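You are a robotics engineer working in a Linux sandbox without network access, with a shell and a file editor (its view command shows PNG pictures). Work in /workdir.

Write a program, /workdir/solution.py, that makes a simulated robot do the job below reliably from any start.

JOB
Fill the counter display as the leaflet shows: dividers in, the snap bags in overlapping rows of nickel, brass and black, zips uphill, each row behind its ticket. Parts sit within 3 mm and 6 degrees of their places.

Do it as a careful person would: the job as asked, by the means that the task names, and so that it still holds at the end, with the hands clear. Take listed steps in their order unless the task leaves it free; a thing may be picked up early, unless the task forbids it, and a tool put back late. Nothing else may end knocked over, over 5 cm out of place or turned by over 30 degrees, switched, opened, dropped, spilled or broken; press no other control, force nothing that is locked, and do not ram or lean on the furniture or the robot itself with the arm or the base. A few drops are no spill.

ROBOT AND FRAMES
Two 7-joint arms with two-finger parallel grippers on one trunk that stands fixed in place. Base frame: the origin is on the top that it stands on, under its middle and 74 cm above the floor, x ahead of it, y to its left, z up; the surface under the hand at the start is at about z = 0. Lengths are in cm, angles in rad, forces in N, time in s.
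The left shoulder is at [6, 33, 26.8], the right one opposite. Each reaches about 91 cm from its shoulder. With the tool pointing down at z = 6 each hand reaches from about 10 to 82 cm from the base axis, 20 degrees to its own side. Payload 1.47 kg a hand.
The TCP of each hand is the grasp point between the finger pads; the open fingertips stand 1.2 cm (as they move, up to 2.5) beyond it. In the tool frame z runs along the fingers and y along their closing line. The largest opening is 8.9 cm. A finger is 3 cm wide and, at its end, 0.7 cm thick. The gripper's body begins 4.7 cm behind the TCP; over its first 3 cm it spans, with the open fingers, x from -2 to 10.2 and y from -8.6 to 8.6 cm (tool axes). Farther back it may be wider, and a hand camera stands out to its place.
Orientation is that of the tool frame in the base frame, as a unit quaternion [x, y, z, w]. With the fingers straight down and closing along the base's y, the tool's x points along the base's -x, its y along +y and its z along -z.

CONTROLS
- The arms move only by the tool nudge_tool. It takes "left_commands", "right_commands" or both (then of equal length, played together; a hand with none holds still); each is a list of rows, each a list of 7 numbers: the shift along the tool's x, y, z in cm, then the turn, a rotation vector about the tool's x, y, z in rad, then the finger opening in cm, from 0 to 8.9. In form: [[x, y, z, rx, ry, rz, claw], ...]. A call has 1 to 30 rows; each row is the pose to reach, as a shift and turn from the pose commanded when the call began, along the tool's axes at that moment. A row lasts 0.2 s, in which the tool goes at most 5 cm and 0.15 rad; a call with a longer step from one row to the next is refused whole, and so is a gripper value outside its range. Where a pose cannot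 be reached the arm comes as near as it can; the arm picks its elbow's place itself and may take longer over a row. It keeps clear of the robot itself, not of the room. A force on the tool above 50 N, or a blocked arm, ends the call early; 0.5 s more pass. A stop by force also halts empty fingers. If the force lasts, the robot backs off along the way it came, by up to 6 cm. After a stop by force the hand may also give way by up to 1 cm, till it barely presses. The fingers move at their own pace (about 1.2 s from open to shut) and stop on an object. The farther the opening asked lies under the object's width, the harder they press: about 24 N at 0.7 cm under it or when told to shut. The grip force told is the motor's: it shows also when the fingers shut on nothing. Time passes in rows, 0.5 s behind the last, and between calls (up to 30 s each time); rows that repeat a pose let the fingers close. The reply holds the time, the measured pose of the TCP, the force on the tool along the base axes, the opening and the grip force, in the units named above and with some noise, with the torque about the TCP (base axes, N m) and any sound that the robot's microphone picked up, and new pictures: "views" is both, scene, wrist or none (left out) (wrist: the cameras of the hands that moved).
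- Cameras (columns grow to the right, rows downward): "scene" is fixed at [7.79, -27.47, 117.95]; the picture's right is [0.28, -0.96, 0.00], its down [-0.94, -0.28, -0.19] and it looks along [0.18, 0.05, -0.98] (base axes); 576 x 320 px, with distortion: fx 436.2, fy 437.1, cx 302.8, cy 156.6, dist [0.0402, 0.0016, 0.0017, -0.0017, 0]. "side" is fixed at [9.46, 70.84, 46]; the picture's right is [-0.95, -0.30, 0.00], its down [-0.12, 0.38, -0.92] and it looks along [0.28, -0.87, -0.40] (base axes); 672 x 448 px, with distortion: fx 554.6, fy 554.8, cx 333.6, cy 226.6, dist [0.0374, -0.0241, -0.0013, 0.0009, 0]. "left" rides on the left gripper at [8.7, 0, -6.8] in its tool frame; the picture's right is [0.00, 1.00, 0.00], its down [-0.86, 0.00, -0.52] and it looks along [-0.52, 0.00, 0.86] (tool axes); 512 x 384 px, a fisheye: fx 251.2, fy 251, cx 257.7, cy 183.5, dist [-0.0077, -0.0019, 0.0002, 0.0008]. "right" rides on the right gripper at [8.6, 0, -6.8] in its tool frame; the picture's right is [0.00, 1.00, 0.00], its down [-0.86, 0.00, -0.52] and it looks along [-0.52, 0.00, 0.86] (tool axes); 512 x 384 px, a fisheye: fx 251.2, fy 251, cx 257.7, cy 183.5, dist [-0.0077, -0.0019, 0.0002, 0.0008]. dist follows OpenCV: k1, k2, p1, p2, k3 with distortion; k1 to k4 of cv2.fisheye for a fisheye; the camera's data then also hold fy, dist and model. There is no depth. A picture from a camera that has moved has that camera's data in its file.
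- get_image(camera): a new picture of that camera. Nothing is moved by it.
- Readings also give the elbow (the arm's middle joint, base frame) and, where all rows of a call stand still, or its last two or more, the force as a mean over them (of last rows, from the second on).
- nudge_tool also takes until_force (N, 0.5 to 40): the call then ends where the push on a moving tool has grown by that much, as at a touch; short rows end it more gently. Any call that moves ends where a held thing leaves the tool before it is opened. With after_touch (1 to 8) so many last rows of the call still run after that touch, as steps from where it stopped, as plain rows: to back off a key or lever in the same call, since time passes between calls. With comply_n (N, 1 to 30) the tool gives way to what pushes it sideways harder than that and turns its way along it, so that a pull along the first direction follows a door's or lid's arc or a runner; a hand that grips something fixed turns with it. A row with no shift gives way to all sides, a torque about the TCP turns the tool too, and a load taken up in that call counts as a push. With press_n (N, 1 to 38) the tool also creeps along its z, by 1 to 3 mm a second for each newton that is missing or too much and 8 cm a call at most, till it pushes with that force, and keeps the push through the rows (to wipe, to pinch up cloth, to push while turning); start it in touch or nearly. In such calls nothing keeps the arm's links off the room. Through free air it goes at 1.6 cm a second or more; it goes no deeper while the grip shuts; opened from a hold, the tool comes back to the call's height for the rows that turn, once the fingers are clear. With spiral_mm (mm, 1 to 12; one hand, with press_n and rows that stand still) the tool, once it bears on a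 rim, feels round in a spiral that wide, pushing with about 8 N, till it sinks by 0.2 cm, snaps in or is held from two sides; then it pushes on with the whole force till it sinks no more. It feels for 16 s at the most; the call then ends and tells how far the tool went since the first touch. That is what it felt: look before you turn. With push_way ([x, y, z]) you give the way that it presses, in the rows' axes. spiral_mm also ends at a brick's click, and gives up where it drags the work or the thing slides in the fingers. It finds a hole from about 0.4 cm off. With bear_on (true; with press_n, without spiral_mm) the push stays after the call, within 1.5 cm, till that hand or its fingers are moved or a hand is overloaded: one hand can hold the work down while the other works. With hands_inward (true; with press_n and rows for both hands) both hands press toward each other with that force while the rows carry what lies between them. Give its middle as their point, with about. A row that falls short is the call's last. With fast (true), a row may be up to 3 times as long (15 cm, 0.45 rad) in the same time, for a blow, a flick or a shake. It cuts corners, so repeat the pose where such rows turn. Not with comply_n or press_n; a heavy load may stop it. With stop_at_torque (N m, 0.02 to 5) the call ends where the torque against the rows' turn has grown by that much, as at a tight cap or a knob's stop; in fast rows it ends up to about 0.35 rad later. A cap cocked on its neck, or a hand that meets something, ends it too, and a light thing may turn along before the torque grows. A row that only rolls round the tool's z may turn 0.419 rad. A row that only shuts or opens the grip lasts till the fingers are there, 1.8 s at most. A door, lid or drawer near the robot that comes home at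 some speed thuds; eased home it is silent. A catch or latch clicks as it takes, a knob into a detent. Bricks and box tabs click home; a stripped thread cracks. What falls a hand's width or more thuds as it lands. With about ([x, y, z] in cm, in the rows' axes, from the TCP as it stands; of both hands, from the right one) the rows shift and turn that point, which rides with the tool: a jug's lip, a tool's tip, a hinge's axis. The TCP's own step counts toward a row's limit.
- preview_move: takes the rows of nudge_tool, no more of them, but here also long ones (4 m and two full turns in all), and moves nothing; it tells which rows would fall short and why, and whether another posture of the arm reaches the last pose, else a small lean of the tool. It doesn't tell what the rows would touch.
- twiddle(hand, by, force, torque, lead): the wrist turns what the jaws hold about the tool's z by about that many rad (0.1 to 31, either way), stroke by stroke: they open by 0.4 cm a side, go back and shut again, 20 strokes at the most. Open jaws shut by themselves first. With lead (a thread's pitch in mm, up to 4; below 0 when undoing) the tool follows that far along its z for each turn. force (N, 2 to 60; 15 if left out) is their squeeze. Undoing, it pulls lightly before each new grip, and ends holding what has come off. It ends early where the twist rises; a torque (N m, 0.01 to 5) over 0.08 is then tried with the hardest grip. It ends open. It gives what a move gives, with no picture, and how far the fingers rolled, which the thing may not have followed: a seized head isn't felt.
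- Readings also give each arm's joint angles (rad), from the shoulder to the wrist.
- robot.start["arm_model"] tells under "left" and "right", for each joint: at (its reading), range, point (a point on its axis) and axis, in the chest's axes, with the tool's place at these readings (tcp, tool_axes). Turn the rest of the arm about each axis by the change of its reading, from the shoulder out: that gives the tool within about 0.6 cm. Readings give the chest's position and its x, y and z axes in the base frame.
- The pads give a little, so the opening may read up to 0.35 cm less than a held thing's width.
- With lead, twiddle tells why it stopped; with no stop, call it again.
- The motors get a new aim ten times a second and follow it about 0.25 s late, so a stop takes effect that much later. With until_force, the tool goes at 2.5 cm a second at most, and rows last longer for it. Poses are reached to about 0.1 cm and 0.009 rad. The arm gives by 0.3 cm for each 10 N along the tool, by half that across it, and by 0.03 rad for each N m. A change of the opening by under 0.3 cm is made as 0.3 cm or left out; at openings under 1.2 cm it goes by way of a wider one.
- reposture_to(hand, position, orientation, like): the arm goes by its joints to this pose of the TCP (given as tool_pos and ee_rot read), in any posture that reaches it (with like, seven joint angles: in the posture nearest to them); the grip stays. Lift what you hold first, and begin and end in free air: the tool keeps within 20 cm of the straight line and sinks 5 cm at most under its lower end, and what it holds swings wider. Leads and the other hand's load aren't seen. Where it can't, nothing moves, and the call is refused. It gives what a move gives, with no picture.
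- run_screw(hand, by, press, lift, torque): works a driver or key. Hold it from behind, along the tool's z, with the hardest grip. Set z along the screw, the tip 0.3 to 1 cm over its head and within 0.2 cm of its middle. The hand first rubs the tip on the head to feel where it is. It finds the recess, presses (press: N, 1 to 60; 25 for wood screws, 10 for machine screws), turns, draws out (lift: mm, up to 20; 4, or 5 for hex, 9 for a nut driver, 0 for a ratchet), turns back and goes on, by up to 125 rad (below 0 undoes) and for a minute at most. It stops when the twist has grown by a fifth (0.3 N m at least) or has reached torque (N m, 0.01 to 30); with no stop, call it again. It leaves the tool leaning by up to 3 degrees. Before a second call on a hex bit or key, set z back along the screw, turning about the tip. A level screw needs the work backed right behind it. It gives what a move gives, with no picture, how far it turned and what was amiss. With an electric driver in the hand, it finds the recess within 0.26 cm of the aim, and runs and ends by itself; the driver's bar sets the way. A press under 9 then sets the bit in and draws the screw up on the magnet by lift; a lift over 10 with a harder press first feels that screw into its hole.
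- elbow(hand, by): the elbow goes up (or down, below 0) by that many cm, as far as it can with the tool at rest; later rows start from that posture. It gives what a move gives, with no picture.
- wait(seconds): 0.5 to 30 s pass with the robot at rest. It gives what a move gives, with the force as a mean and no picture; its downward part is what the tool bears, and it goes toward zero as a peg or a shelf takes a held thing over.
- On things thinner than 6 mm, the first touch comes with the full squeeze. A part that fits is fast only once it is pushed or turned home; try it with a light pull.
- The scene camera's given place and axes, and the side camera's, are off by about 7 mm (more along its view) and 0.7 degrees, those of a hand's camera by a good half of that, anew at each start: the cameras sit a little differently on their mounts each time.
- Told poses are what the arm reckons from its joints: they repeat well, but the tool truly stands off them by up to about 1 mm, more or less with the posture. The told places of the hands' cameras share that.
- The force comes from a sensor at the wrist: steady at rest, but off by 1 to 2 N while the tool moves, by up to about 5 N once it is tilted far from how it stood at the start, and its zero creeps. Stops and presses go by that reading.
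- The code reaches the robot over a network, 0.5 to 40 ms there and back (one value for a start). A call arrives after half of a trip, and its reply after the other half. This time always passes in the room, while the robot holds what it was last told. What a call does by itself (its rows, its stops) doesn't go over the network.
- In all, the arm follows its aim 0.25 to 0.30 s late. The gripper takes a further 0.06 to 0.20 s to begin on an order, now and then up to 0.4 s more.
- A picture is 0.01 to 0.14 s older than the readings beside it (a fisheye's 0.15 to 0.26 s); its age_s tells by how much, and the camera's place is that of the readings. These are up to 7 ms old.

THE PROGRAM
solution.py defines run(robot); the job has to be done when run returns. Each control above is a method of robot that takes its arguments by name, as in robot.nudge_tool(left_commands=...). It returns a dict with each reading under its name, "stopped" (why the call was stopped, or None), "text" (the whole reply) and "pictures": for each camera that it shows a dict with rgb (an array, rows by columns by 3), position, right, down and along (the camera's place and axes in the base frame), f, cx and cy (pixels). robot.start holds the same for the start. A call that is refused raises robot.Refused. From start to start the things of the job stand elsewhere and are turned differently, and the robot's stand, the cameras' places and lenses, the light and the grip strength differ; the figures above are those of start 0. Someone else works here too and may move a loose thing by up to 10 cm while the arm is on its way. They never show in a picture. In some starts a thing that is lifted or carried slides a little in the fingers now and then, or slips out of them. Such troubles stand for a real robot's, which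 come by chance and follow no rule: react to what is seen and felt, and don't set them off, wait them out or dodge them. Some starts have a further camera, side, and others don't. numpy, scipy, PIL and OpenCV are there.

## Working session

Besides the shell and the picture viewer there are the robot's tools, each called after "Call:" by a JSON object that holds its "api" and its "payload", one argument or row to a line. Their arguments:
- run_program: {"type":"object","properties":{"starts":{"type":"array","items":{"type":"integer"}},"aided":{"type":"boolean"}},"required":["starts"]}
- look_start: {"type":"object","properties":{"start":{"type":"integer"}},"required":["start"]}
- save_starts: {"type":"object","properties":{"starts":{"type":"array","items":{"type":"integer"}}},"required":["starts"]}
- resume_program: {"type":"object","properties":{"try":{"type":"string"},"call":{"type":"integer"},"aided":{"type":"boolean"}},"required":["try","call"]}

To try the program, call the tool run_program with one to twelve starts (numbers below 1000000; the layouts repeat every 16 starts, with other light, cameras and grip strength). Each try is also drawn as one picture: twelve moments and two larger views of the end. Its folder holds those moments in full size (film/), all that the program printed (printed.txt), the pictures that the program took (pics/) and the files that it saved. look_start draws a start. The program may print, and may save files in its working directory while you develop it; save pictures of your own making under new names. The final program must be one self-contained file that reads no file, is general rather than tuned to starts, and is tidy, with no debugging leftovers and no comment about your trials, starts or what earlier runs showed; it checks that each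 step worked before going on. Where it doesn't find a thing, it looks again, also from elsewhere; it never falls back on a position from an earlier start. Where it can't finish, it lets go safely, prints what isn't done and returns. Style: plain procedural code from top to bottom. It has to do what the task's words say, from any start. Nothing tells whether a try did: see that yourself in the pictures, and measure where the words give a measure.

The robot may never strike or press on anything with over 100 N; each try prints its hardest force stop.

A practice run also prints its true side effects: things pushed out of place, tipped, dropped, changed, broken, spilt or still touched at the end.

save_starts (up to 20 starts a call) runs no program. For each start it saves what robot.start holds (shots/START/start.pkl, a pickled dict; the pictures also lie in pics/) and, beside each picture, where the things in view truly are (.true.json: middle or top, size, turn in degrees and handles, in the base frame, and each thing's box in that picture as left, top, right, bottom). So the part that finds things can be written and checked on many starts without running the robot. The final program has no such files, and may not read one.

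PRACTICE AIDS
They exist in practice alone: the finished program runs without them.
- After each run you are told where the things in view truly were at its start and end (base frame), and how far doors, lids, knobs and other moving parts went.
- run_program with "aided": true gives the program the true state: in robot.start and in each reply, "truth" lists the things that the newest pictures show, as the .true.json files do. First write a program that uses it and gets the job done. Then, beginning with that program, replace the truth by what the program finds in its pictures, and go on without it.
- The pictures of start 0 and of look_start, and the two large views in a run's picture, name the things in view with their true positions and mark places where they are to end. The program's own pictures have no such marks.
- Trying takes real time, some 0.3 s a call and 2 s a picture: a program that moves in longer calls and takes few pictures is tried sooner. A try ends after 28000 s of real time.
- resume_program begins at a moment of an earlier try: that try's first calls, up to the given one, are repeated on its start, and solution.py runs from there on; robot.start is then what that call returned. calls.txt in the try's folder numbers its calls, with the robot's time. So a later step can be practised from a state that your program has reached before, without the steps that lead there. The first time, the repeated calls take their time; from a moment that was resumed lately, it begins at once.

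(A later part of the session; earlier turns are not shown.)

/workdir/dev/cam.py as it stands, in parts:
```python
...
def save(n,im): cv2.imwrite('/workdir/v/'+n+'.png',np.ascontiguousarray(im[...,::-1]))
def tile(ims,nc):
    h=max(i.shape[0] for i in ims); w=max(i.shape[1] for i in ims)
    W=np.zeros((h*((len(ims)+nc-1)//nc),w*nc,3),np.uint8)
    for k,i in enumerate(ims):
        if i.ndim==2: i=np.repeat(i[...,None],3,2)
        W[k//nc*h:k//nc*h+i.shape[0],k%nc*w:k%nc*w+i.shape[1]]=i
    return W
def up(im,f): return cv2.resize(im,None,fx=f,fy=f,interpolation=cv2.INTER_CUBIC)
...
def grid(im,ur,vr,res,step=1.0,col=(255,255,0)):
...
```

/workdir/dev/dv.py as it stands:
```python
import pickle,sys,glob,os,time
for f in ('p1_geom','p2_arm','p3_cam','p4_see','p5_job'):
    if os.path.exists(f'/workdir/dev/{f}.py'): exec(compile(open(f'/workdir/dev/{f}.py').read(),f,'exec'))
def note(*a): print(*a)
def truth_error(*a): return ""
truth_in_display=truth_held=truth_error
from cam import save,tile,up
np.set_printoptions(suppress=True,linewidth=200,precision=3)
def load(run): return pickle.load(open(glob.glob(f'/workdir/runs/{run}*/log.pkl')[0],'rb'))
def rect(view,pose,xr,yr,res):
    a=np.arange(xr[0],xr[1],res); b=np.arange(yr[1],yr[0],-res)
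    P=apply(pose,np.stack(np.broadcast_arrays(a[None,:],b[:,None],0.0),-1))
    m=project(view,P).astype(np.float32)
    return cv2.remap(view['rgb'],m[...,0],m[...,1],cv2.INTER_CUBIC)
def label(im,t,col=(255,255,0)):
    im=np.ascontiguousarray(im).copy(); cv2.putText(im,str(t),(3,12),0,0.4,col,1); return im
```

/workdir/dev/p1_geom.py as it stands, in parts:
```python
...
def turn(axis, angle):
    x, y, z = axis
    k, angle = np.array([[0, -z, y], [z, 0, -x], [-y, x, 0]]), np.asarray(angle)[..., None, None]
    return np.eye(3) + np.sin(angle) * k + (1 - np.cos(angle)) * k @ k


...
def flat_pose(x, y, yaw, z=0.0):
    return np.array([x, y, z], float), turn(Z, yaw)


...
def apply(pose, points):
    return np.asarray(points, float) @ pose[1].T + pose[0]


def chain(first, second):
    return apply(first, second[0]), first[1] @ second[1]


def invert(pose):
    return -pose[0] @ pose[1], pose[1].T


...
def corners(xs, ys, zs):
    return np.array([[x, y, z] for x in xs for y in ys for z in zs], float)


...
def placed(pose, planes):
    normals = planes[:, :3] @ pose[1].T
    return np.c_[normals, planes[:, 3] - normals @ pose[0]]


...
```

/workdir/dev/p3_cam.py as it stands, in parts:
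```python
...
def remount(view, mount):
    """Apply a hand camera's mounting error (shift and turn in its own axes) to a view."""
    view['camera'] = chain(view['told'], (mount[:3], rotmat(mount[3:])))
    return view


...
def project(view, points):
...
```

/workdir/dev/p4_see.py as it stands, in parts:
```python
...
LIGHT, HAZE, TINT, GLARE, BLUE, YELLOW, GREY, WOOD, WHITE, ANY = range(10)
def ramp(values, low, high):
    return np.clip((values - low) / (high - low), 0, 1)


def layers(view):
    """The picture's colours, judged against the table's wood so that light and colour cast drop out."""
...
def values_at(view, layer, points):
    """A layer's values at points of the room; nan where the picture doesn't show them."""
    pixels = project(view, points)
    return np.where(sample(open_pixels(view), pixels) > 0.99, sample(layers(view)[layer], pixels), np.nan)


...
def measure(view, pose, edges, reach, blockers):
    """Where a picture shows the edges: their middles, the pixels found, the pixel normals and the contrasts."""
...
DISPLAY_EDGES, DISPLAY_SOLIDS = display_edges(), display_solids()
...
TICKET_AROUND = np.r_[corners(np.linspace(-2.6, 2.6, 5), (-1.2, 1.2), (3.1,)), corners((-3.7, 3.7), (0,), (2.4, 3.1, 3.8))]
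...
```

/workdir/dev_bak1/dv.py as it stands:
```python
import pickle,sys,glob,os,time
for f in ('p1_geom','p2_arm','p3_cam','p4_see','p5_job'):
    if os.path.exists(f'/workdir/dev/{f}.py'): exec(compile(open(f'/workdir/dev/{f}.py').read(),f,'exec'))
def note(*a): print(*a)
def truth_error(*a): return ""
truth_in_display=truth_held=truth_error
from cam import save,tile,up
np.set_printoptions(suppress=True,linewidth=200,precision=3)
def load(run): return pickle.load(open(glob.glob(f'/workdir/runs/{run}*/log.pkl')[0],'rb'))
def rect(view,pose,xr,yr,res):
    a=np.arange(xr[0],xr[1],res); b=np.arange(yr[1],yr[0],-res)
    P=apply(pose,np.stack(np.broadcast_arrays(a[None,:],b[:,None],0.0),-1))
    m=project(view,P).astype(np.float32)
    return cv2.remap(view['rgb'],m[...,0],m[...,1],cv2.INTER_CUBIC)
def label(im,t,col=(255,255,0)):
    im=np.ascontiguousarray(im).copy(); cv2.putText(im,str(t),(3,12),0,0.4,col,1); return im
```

```bash
cd /workdir/dev; cat > a1.py <<'E'
exec(open('dv.py').read())
L=load('014_start1')
ims=[label(L[i]['view']['rgb'],i) for i in (67,68,69,70,102,104)]
save('t',tile(ims,3))
E
python3 a1.py; sed -n 1,60p cam.py
```

```text
import numpy as np, cv2
def project(c,P):
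    P=np.asarray(P,float)
    M=np.stack([c['right'],c['down'],c['along']])
    q=(P-np.asarray(c['position']))@M.T
    k=c['dist']
    if c['model']=='fisheye':
        r=np.hypot(q[...,0],q[...,1])+1e-12; th=np.arctan2(r,q[...,2]); t2=th*th
        s=th*(1+t2*(k[0]+t2*(k[1]+t2*(k[2]+t2*k[3]))))/r
        x,y=q[...,0]*s,q[...,1]*s
    else:
        a,b=q[...,0]/q[...,2],q[...,1]/q[...,2]; r2=a*a+b*b; s=1+r2*(k[0]+r2*(k[1]+r2*k[4]))
        x=a*s+2*k[2]*a*b+k[3]*(r2+2*a*a); y=b*s+k[2]*(r2+2*b*b)+2*k[3]*a*b
    return np.stack([c['cx']+c['f']*x,c['cy']+c['fy']*y],-1)
def plane(c,o,u,v,ur,vr,res):
    # image with columns along u, rows along -v
    a=np.arange(ur[0],ur[1],res); b=np.arange(vr[1],vr[0],-res)
    P=np.asarray(o,float)+a[None,:,None]*np.asarray(u,float)+b[:,None,None]*np.asarray(v,float)
    m=project(c,P).astype(np.float32)
    return cv2.remap(c['rgb'],m[...,0],m[...,1],cv2.INTER_CUBIC)
def save(n,im): cv2.imwrite('/workdir/v/'+n+'.png',np.ascontiguousarray(im[...,::-1]))
def tile(ims,nc):
    h=max(i.shape[0] for i in ims); w=max(i.shape[1] for i in ims)
    W=np.zeros((h*((len(ims)+nc-1)//nc),w*nc,3),np.uint8)
    for k,i in enumerate(ims):
        if i.ndim==2: i=np.repeat(i[...,None],3,2)
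        W[k//nc*h:k//nc*h+i.shape[0],k%nc*w:k%nc*w+i.shape[1]]=i
    return W
def up(im,f): return cv2.resize(im,None,fx=f,fy=f,interpolation=cv2.INTER_CUBIC)
def ray(c,px):
    px=np.asarray(px,float)
    x=(px[...,0]-c['cx'])/c['f']; y=(px[...,1]-c['cy'])/c['fy']; k=c['dist']
    rd=np.hypot(x,y)+1e-12; th=rd.copy()
    for _ in range(6):
        t2=th*th; th=rd/(1+t2*(k[0]+t2*(k[1]+t2*(k[2]+t2*k[3]))))
    q=np.stack([np.sin(th)*x/rd,np.sin(th)*y/rd,np.cos(th)],-1)
    return q@np.stack([c['right'],c['down'],c['along']])
def grid(im,ur,vr,res,step=1.0,col=(255,255,0)):
    im=np.ascontiguousarray(im).copy()
    for a in np.arange(np.ceil(ur[0]/step)*step,ur[1],step):
        x=int(round((a-ur[0])/res)); cv2.line(im,(x,0),(x,8),col,1); cv2.putText(im,'%g'%a,(x-8,22),0,0.4,col,1)
        for b in np.arange(np.ceil(vr[0]/step)*step,vr[1],step):
            y=int(round((vr[1]-b)/res)); cv2.circle(im,(x,y),1,(255,0,0),-1)
    for b in np.arange(np.ceil(vr[0]/step)*step,vr[1],step):
        y=int(round((vr[1]-b)/res)); cv2.line(im,(0,y),(8,y),col,1); cv2.putText(im,'%g'%b,(10,y+4),0,0.4,col,1)
    return im
def frame(yaw):
    a=np.radians(yaw); return np.array([np.cos(a),np.sin(a),0]),np.array([-np.sin(a),np.cos(a),0]),np.array([0,0,1.])
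```

View /workdir/v/t.png

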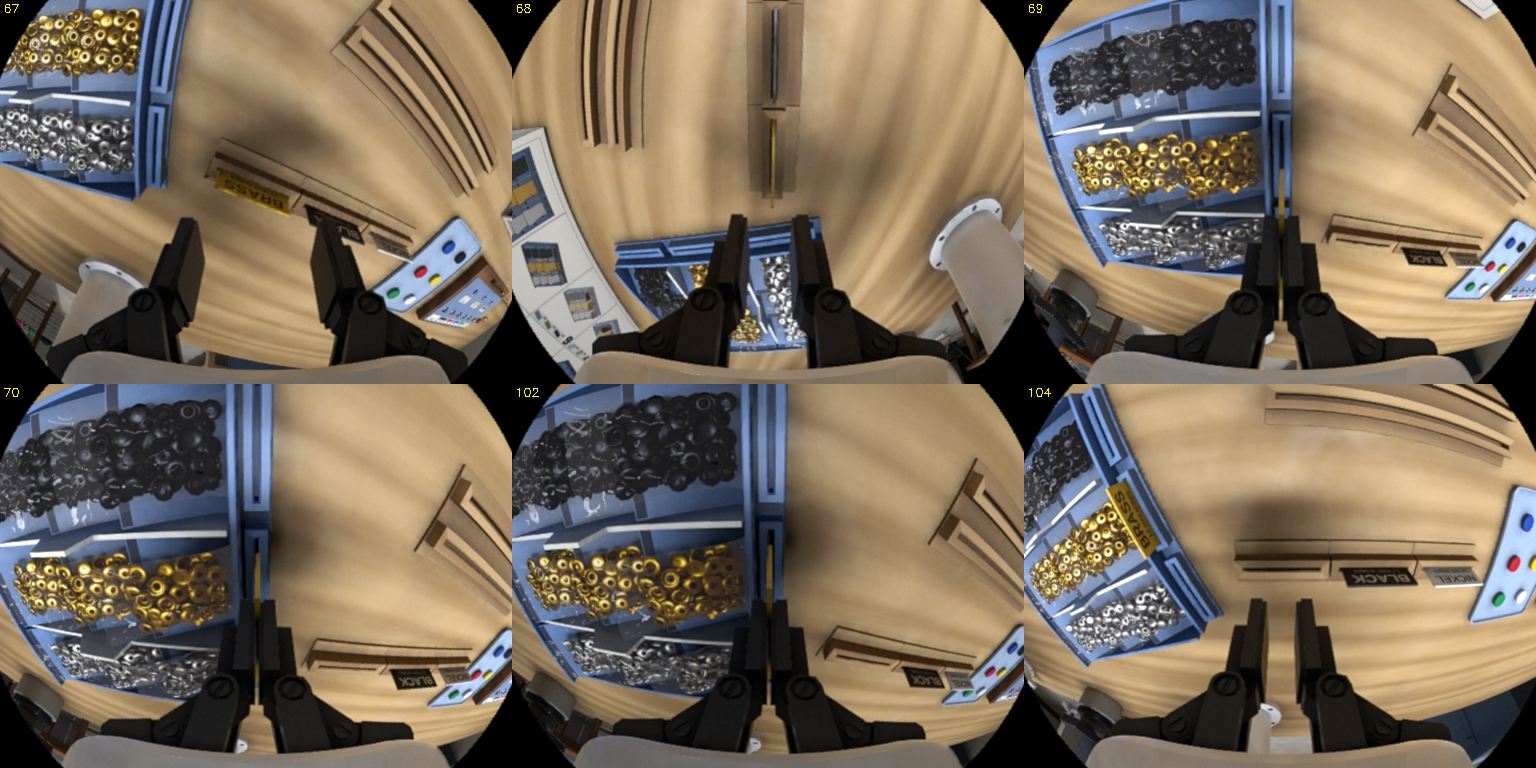

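```bash
cd /workdir/dev; cat > a1.py <<'E'
exec(open('dv.py').read())
L=load('014_start1')
def tp(t): return flat_pose(*t['centre'][:2],np.radians(t['yaw']),t['centre'][2]-2.2)
ims=[]
for i,name in ((67,'brass'),(71,'brass'),(104,'black'),(104,'nickel'),(105,'nickel'),(105,'black'),(106,'black'),(108,'nickel')):
    v=L[i]['view']; T=[t for t in L[i]['truth'] if t['name']==name+' ticket']
    if not T: print(i,name); continue
    P=tp(T[0]); c=project(v,apply(P,[0,0,2.2])); 
    x0,y0=int(c[0])-56,int(c[1])-40
    im=cv2.copyMakeBorder(v['rgb'],100,100,100,100,0)[y0+100:y0+180,x0+100:x0+212]; im=up(im,3.5)
    for p in project(v,apply(P,corners((-3,3),(0,),(0.4,1.6,4)))):
        cv2.circle(im,(int((p[0]-x0+0.5)*3.5),int((p[1]-y0+0.5)*3.5)),1,(255,0,0),-1)
    ims.append(label(im,'%d %s'%(i,name)))
    for lay,nm in ((LIGHT,'L'),(HAZE,'H'),(TINT,'T')):
        print(i,name,nm,np.nanpercentile(values_at(v,lay,apply(P,corners(np.linspace(-2.6,2.6,30),(0,),np.linspace(1.9,3.8,10)))),[10,30,50,70,90]),np.nanpercentile(values_at(v,lay,apply(P,TICKET_AROUND)),[10,50,90]))
save('t',tile(ims,4))
E
python3 a1.py
```

```text
67 brass L [0.357 0.386 0.415 0.438 0.507] [0.463 0.589 0.695]
67 brass H [-0.224 -0.184 -0.163 -0.152 -0.133] [-0.019 -0.002  0.015]
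67 brass T [-0.491 -0.444 -0.407 -0.373 -0.321] [-0.022  0.002  0.015]
71 brass L [0.333 0.364 0.385 0.406 0.453] [0.409 0.558 0.634]
71 brass H [-0.189 -0.152 -0.138 -0.129 -0.112] [-0.028 -0.007  0.008]
71 brass T [-0.475 -0.43  -0.393 -0.362 -0.32 ] [-0.041 -0.001  0.014]
104 black L [0.268 0.314 0.352 0.411 0.487] [0.574 0.686 0.741]
104 black H [-0.016 -0.008  0.001  0.013  0.026] [-0.016  0.01   0.024]
104 black T [-0.029 -0.001  0.023  0.036  0.052] [-0.01   0.014  0.024]
104 nickel L [0.493 0.532 0.56  0.584 0.62 ] [0.595 0.723 0.784]
104 nickel H [0.075 0.091 0.102 0.114 0.127] [0.005 0.037 0.073]
104 nickel T [0.11  0.116 0.122 0.127 0.132] [0.006 0.032 0.054]
105 nickel L [0.394 0.432 0.466 0.485 0.517] [0.422 0.661 0.676]
105 nickel H [0.046 0.061 0.072 0.081 0.098] [0.006 0.015 0.054]
105 nickel T [0.109 0.119 0.124 0.131 0.138] [0.008 0.016 0.113]
105 black L [0.251 0.295 0.355 0.416 0.455] [0.293 0.699 0.739]
105 black H [-0.01  -0.002  0.005  0.014  0.024] [-0.025 -0.002  0.021]
105 black T [-0.005  0.019  0.034  0.043  0.055] [-0.058  0.     0.016]
106 black L [nan nan nan nan nan] [nan nan nan]
106 black H [nan nan nan nan nan] [nan nan nan]
106 black T [nan nan nan nan nan] [nan nan nan]
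108 nickel L [0.465 0.483 0.502 0.532 0.635] [0.63  0.694 0.738]
108 nickel H [0.063 0.073 0.078 0.103 0.177] [0.014 0.024 0.036]
108 nickel T [0.112 0.118 0.122 0.139 0.163] [0.016 0.026 0.042]
numpy/lib/_nanfunctions_impl.py:1406: RuntimeWarning: All-NaN slice encountered
  return _nanquantile_unchecked(
```

View /workdir/v/t.png

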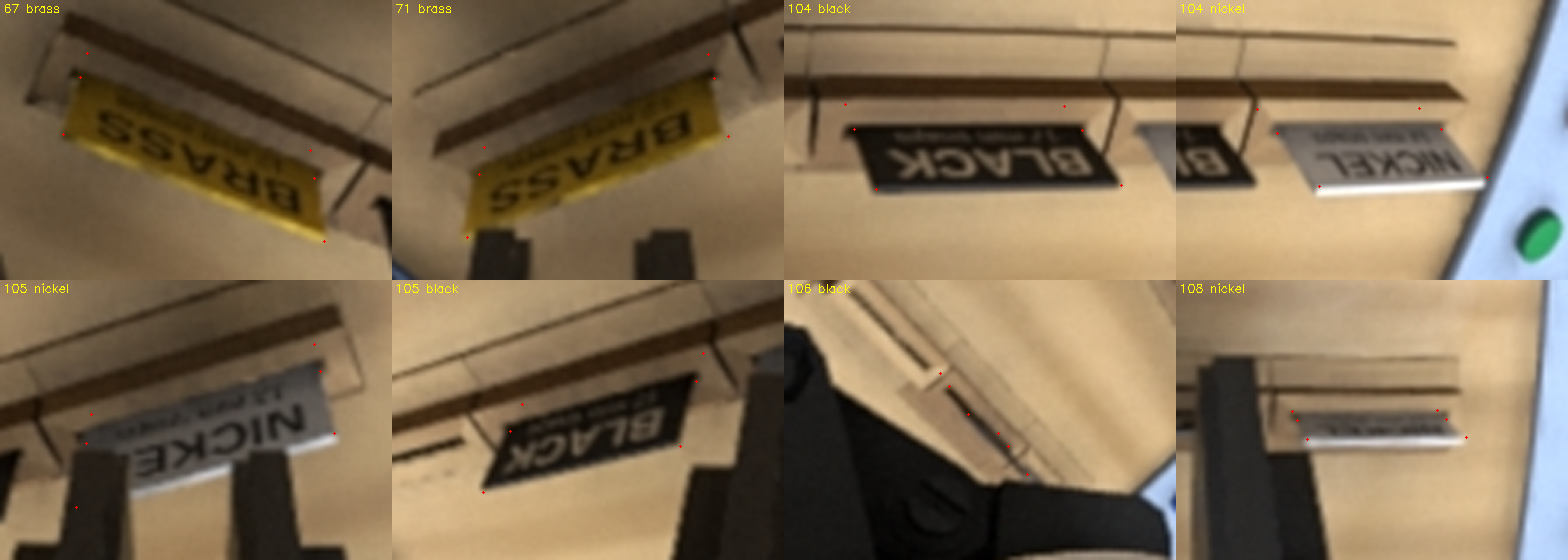

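```bash
cd /workdir; grep 'display [01]\.' runs/014_start1/notes.txt | cut -c1-70 | awk '{printf "%s | ", $0} NR%2==0{print ""}'; cd dev; cat > a2.py <<'E'
exec(open('dv.py').read())
L=load('014_start1'); st=pickle.load(open('/workdir/runs/014_start1/st.pkl','rb'))
st['done']=st['done'][:11]
ims=[]
for i in (69,70,75,66):
    v=L[i]['view']; D=L[69]['display']
    contents=[placed(spot,part['solid']) for part,spot in st['done']]
    mid,pix,nor,con=measure(v,D,DISPLAY_EDGES,4,[*st['stand'],*(placed(D,s) for s in DISPLAY_SOLIDS+contents)])
    miss=((project(v,apply(D,mid))-pix)*nor).sum(1)
    im=up(v['rgb'],1.5)
    for m,p,n,c,e in zip(mid,pix,nor,con,miss):
        q=(project(v,apply(D,m))+0.5)*1.5
        cv2.circle(im,(int(q[0]),int(q[1])),2,(0,255,0) if c>0.025 and abs(e)<1 else (255,0,0) if c>0.025 else (255,0,255),-1)
    ims.append(label(im,i))
save('t',tile(ims,2))
E
python3 a2.py
```

```text
[9|43]   display 1.00 [ 35.75 -19.68   0.03] 19.35 | [10|44]   display 1.00 [ 35.79 -19.64   0.00] 19.13 | 
[11|54]   display 1.00 [ 35.79 -19.65   0.02] 19.3 | [14|74]   display 1.00 [ 35.87 -19.65  -0.00] 19.18 | 
[15|76]   display 0.94 [ 35.87 -19.54   0.08] 19.37 | [16|86]   display 1.00 [ 35.79 -19.61   0.00] 19.11 | 
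[21|109]   display 1.00 [ 35.83 -19.65   0.08] 19.33 | [22|116]   display 1.00 [ 35.80 -19.61   0.07] 19.25 | 
[26|149]   display 1.00 [ 35.87 -19.64   0.06] 19.13 | [27|157]   display 1.00 [ 35.81 -19.69  -0.01] 19.14 | 
[31|179]   display 1.00 [ 35.64 -19.64   0.02] 19.36 | [32|187]   display 1.00 [ 35.77 -19.67   0.06] 19.13 | 
[36|210]   display 1.00 [ 35.84 -19.56   0.10] 19.47 | [37|217]   display 1.00 [ 35.81 -19.55   0.04] 19.28 | 
[41|240]   display 1.00 [ 35.82 -19.64   0.07] 19.22 | [42|248]   display 1.00 [ 35.71 -19.54  -0.06] 19.23 | 
[46|269]   display 1.00 [ 35.72 -19.58   0.05] 19.01 | [47|276]   display 1.00 [ 35.74 -19.62   0.04] 19.17 | 
[51|298]   display 1.00 [ 35.83 -19.56   0.05] 19.25 | [52|305]   display 1.00 [ 35.81 -19.53   0.06] 19.28 | 
[60|362]   display 1.00 [ 35.82 -19.59   0.06] 19.31 | [61|369]   display 1.00 [ 35.82 -19.54   0.01] 18.95 | 
[65|392]   display 1.00 [ 35.64 -19.57   0.05] 19.19 | [66|400]   display 1.00 [ 35.74 -19.63   0.10] 19.06 | 
[69|418]   display 0.97 [ 35.71 -19.56   0.02] 19.32 | [70|420]   display 0.00 None None | 
[73|448]   display 1.00 [ 35.67 -19.51   0.10] 19.23 | [74|450]   display 1.00 [ 35.73 -19.54   0.10] 19.33 | 
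[75|456]   display 0.00 None None | [80|489]   display 1.00 [ 35.74 -19.49   0.05] 19.25 | 
[90|555]   display 0.97 [ 35.76 -19.58   0.03] 19.05 | [91|556]   display 0.94 [ 35.72 -19.54   0.08] 19.35 | 
[92|562]   display 0.00 None None | [95|590]   display 1.00 [ 35.69 -19.46   0.13] 19.24 | 
[96|592]   display 1.00 [ 35.82 -19.49   0.17] 19.4 | [97|598]   display 1.00 [ 35.78 -19.57  -0.00] 18.93 | 
[98|604]   display 0.00 None None | [101|632]   display 0.97 [ 35.73 -19.50   0.14] 18.95 | 
[102|634]   display 1.00 [ 35.77 -19.52   0.12] 18.94 | [103|640]   display 0.97 [ 35.71 -19.48   0.07] 19.17 | 
```

View /workdir/v/t.png

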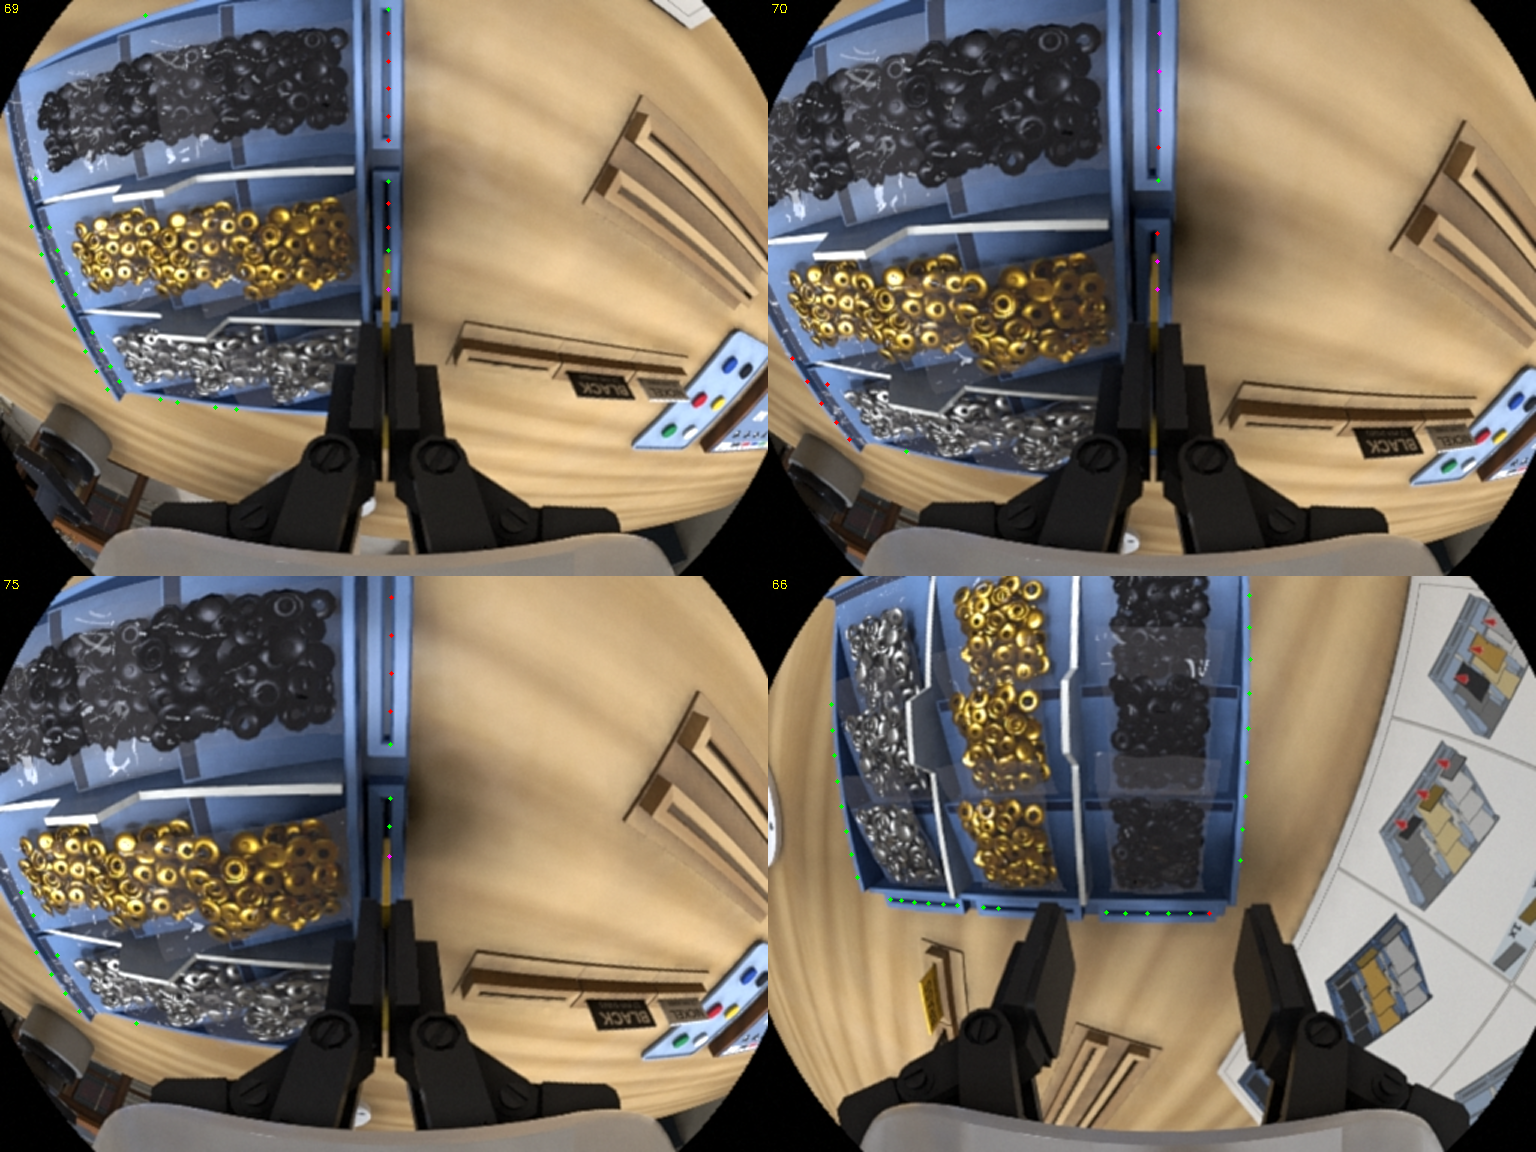

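```bash
cd /workdir/dev; cat > a2.py <<'E'
exec(open('dv.py').read())
from cam import grid
L=load('014_start1'); st=pickle.load(open('/workdir/runs/014_start1/st.pkl','rb'))
ims=[]
for i in (3,4,5,6,51,60,69,103):
    v=remount(L[i]['view'],st['mount']['right']); D=L[i+1]['display'] if i>6 else L[7]['display']
    eye=apply(invert(D),v['camera'][0]); print(i,eye)
    im=rect(v,chain(D,flat_pose(0,0,0,1.56)),(-13,13),(-12.3,-8.7),0.0175)
    ims.append(label(grid(im,(-13,13),(-12.3,-8.7),0.0175),str(i)+str(eye.round(0))))
save('t',tile(ims,1))
E
python3 a2.py
```

```text
3 [-9.964 -4.169 24.274]
4 [-4.56  -9.589 24.274]
5 [ 9.33  -4.473 24.274]
6 [ 4.474  9.357 24.274]
51 [-8.209  1.013 20.42 ]
60 [ 0.165  0.887 20.357]
69 [  8.407 -10.853  19.195]
103 [  8.417 -10.671  20.232]
```

View /workdir/v/t.png

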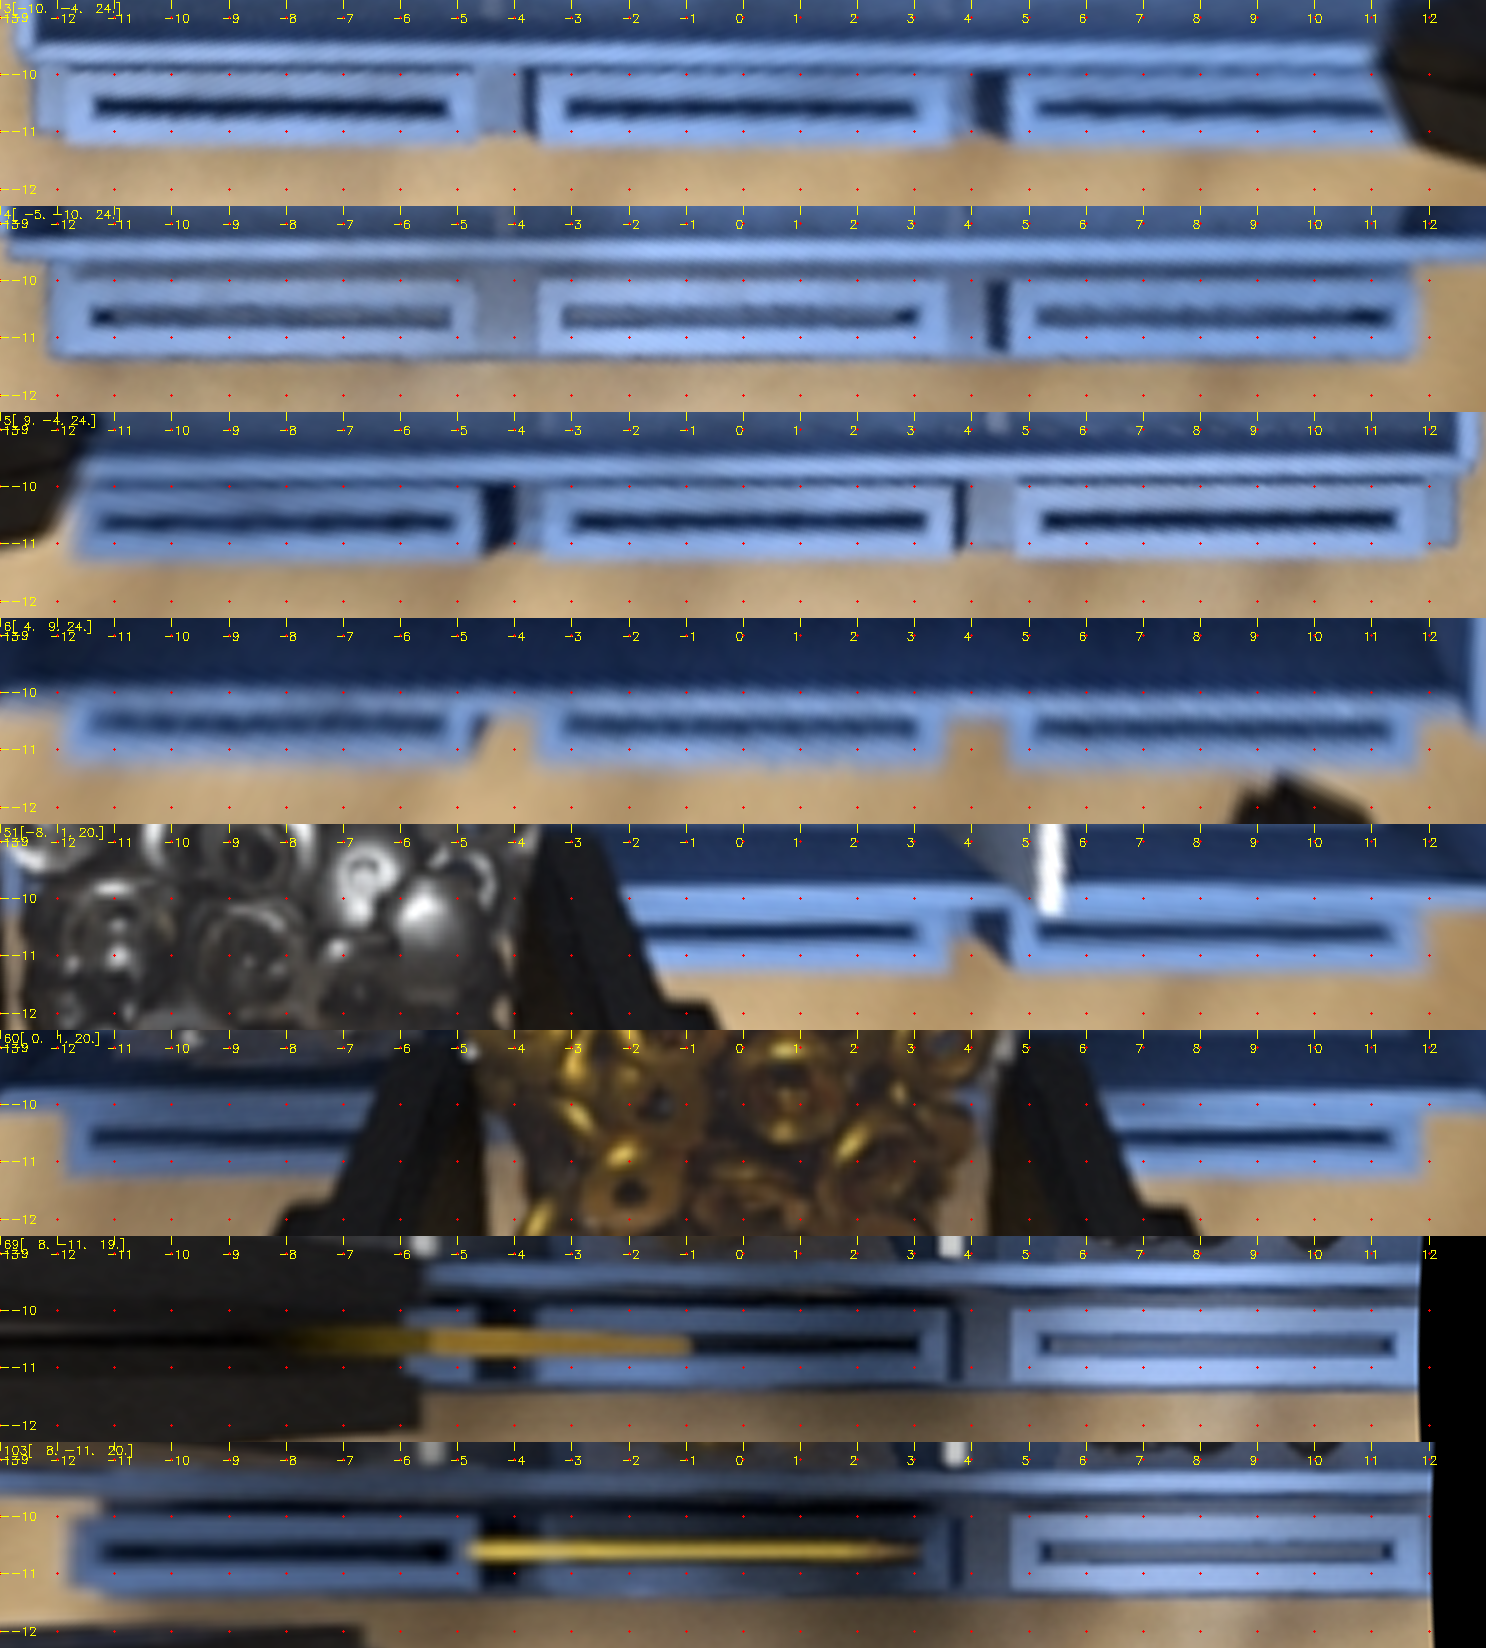

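```bash
cd /workdir/dev
cat > a2.py <<'E'
exec(open('dv.py').read())
L=load('014_start1')
ims=[]
for i in (53,54,59,25):
    v=L[i]['view']; ims.append(label(v['rgb'],i)); ims.append((layers(v)[YELLOW]*255).astype(np.uint8))
save('t',tile(ims,4))
E
python3 a2.py
```

```text
(no output)
```

View /workdir/v/t.png

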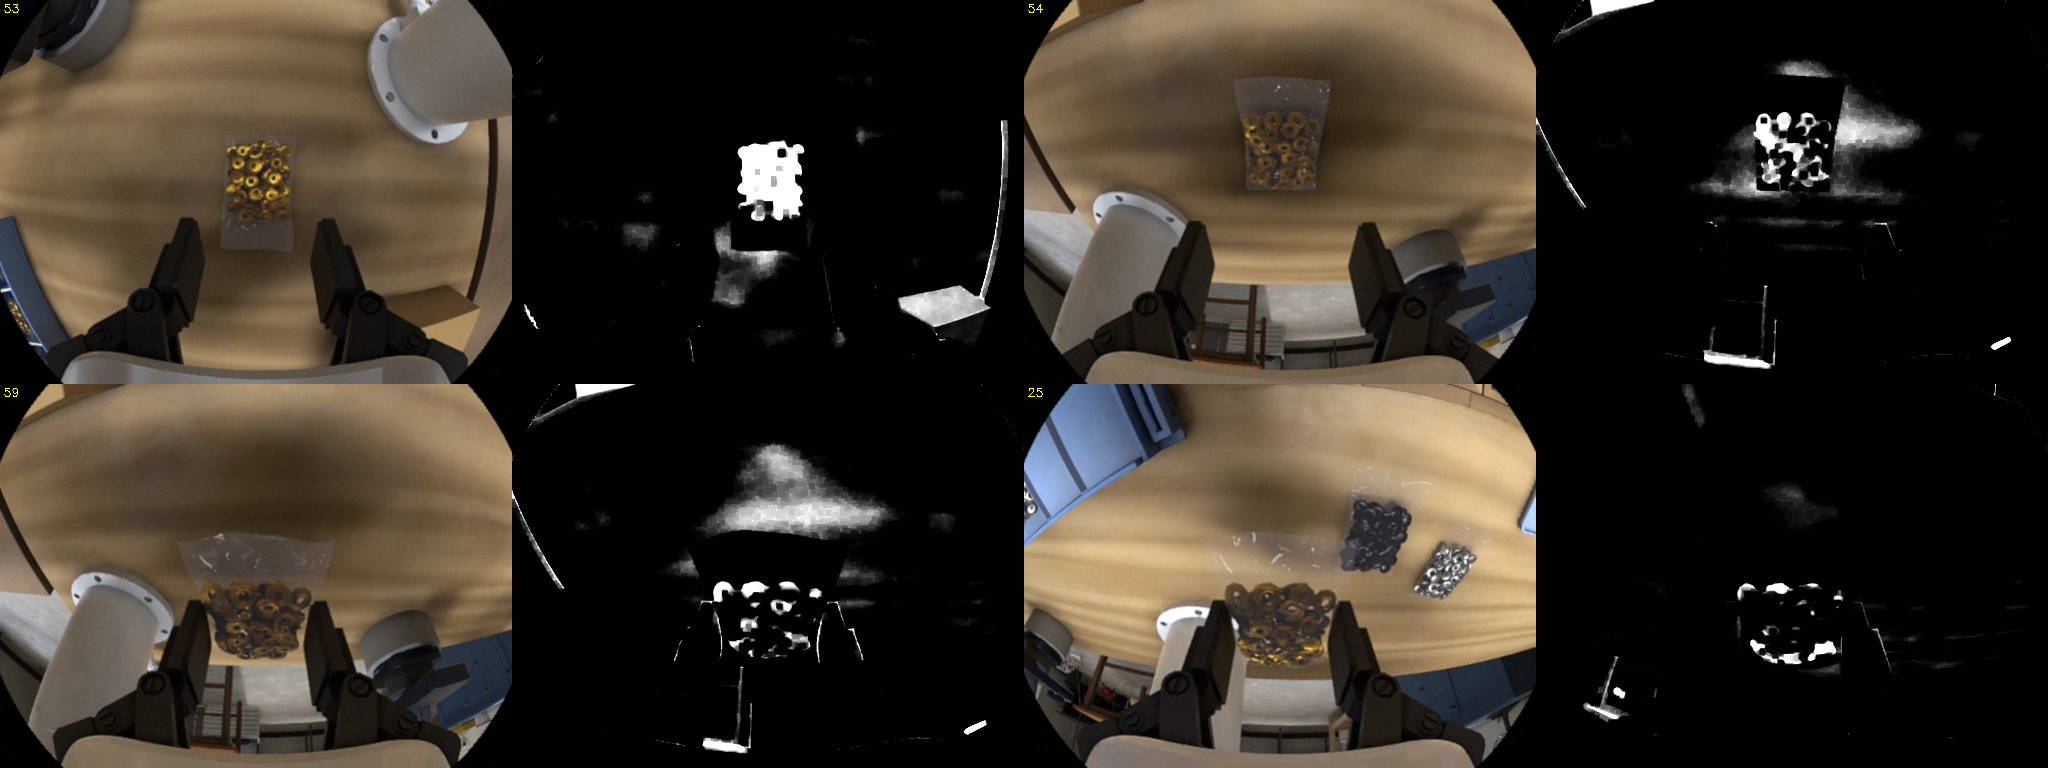

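```bash
cd /workdir/dev; cat > a3.py <<'E'
exec(open('dv.py').read())
import re
S=[]
for run in ('014_start1','012_start1','012_start4','012_start9'):
    L=load(run)
    for i,e in enumerate(L):
        v=e['view']; v.pop('layers',None); v.pop('open',None)
        if not e['truth'] or i<7: continue
        for t in e['truth']:
            if 'snap bag' not in t['name']: continue
            c=np.array(t['centre']); loc=apply(invert(v['tool']),c)
            R=turn(Z,np.radians(t['yaw']))@turn(X,np.radians(t['tilt'] if t['tilt']>15 else 0))
            P=(c-R@[0,0.97,0.9],R)
            if t['tilt']>15:
                if c[2]>4.5: continue
                P=(c-R@[0,0.97,0.9],R)
            kind=None
            if abs(loc[1])<0.8 and loc[2]<3.5 and abs(loc[0])<2.5: kind='held' if t['tilt']<15 else None
            elif abs(loc[1])<0.8 and loc[2]<13 and abs(loc[0])<4.5: kind='hover' if t['tilt']<15 else 'placed'
            elif c[2]<1.2:
                q=apply(invert(v['camera']),c)
                if q[2]<22 and np.hypot(q[0],q[1])<3: kind='inspect'
            if kind: S.append((run,i,kind,t['name'].split()[0],P,{k:x for k,x in v.items()}))
pickle.dump(S,open('/workdir/v/piles.pkl','wb'))
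from collections import Counter
print(Counter((s[2],s[3]) for s in S))
E
python3 a3.py
cat > a4.py <<'E'
exec(open('dv.py').read())
S=pickle.load(open('/workdir/v/piles.pkl','rb'))
def busy(v,s1=0.8,s2=2.0,k=7):
    lg=np.log(v['rgb'].astype(np.float32)+20)
    d=np.abs(cv2.GaussianBlur(lg,(0,0),s1)-cv2.GaussianBlur(lg,(0,0),s2)).mean(2)
    return ndimage.grey_opening(ndimage.grey_closing(d,k),k)
ims=[]
for s in [s for s in S if s[0]=='014_start1' and s[1] in (53,54,59,25,27,29,30,32,34,35,37,42)][:12]:
    v=s[5]; b=busy(v)
    ims.append(label(v['rgb'][20:330,110:410],'%d %s %s'%s[1:4])); ims.append((ramp(b,0.0,0.05)*255).astype(np.uint8)[20:330,110:410])
save('t',tile(ims,6))
E
python3 a4.py
```

```text
Counter({('hover', 'brass'): 33, ('hover', 'nickel'): 17, ('placed', 'nickel'): 13, ('hover', 'black'): 13, ('placed', 'black'): 9, ('held', 'nickel'): 8, ('held', 'brass'): 8, ('placed', 'brass'): 8, ('held', 'black'): 6, ('inspect', 'brass'): 4, ('inspect', 'nickel'): 1})
```

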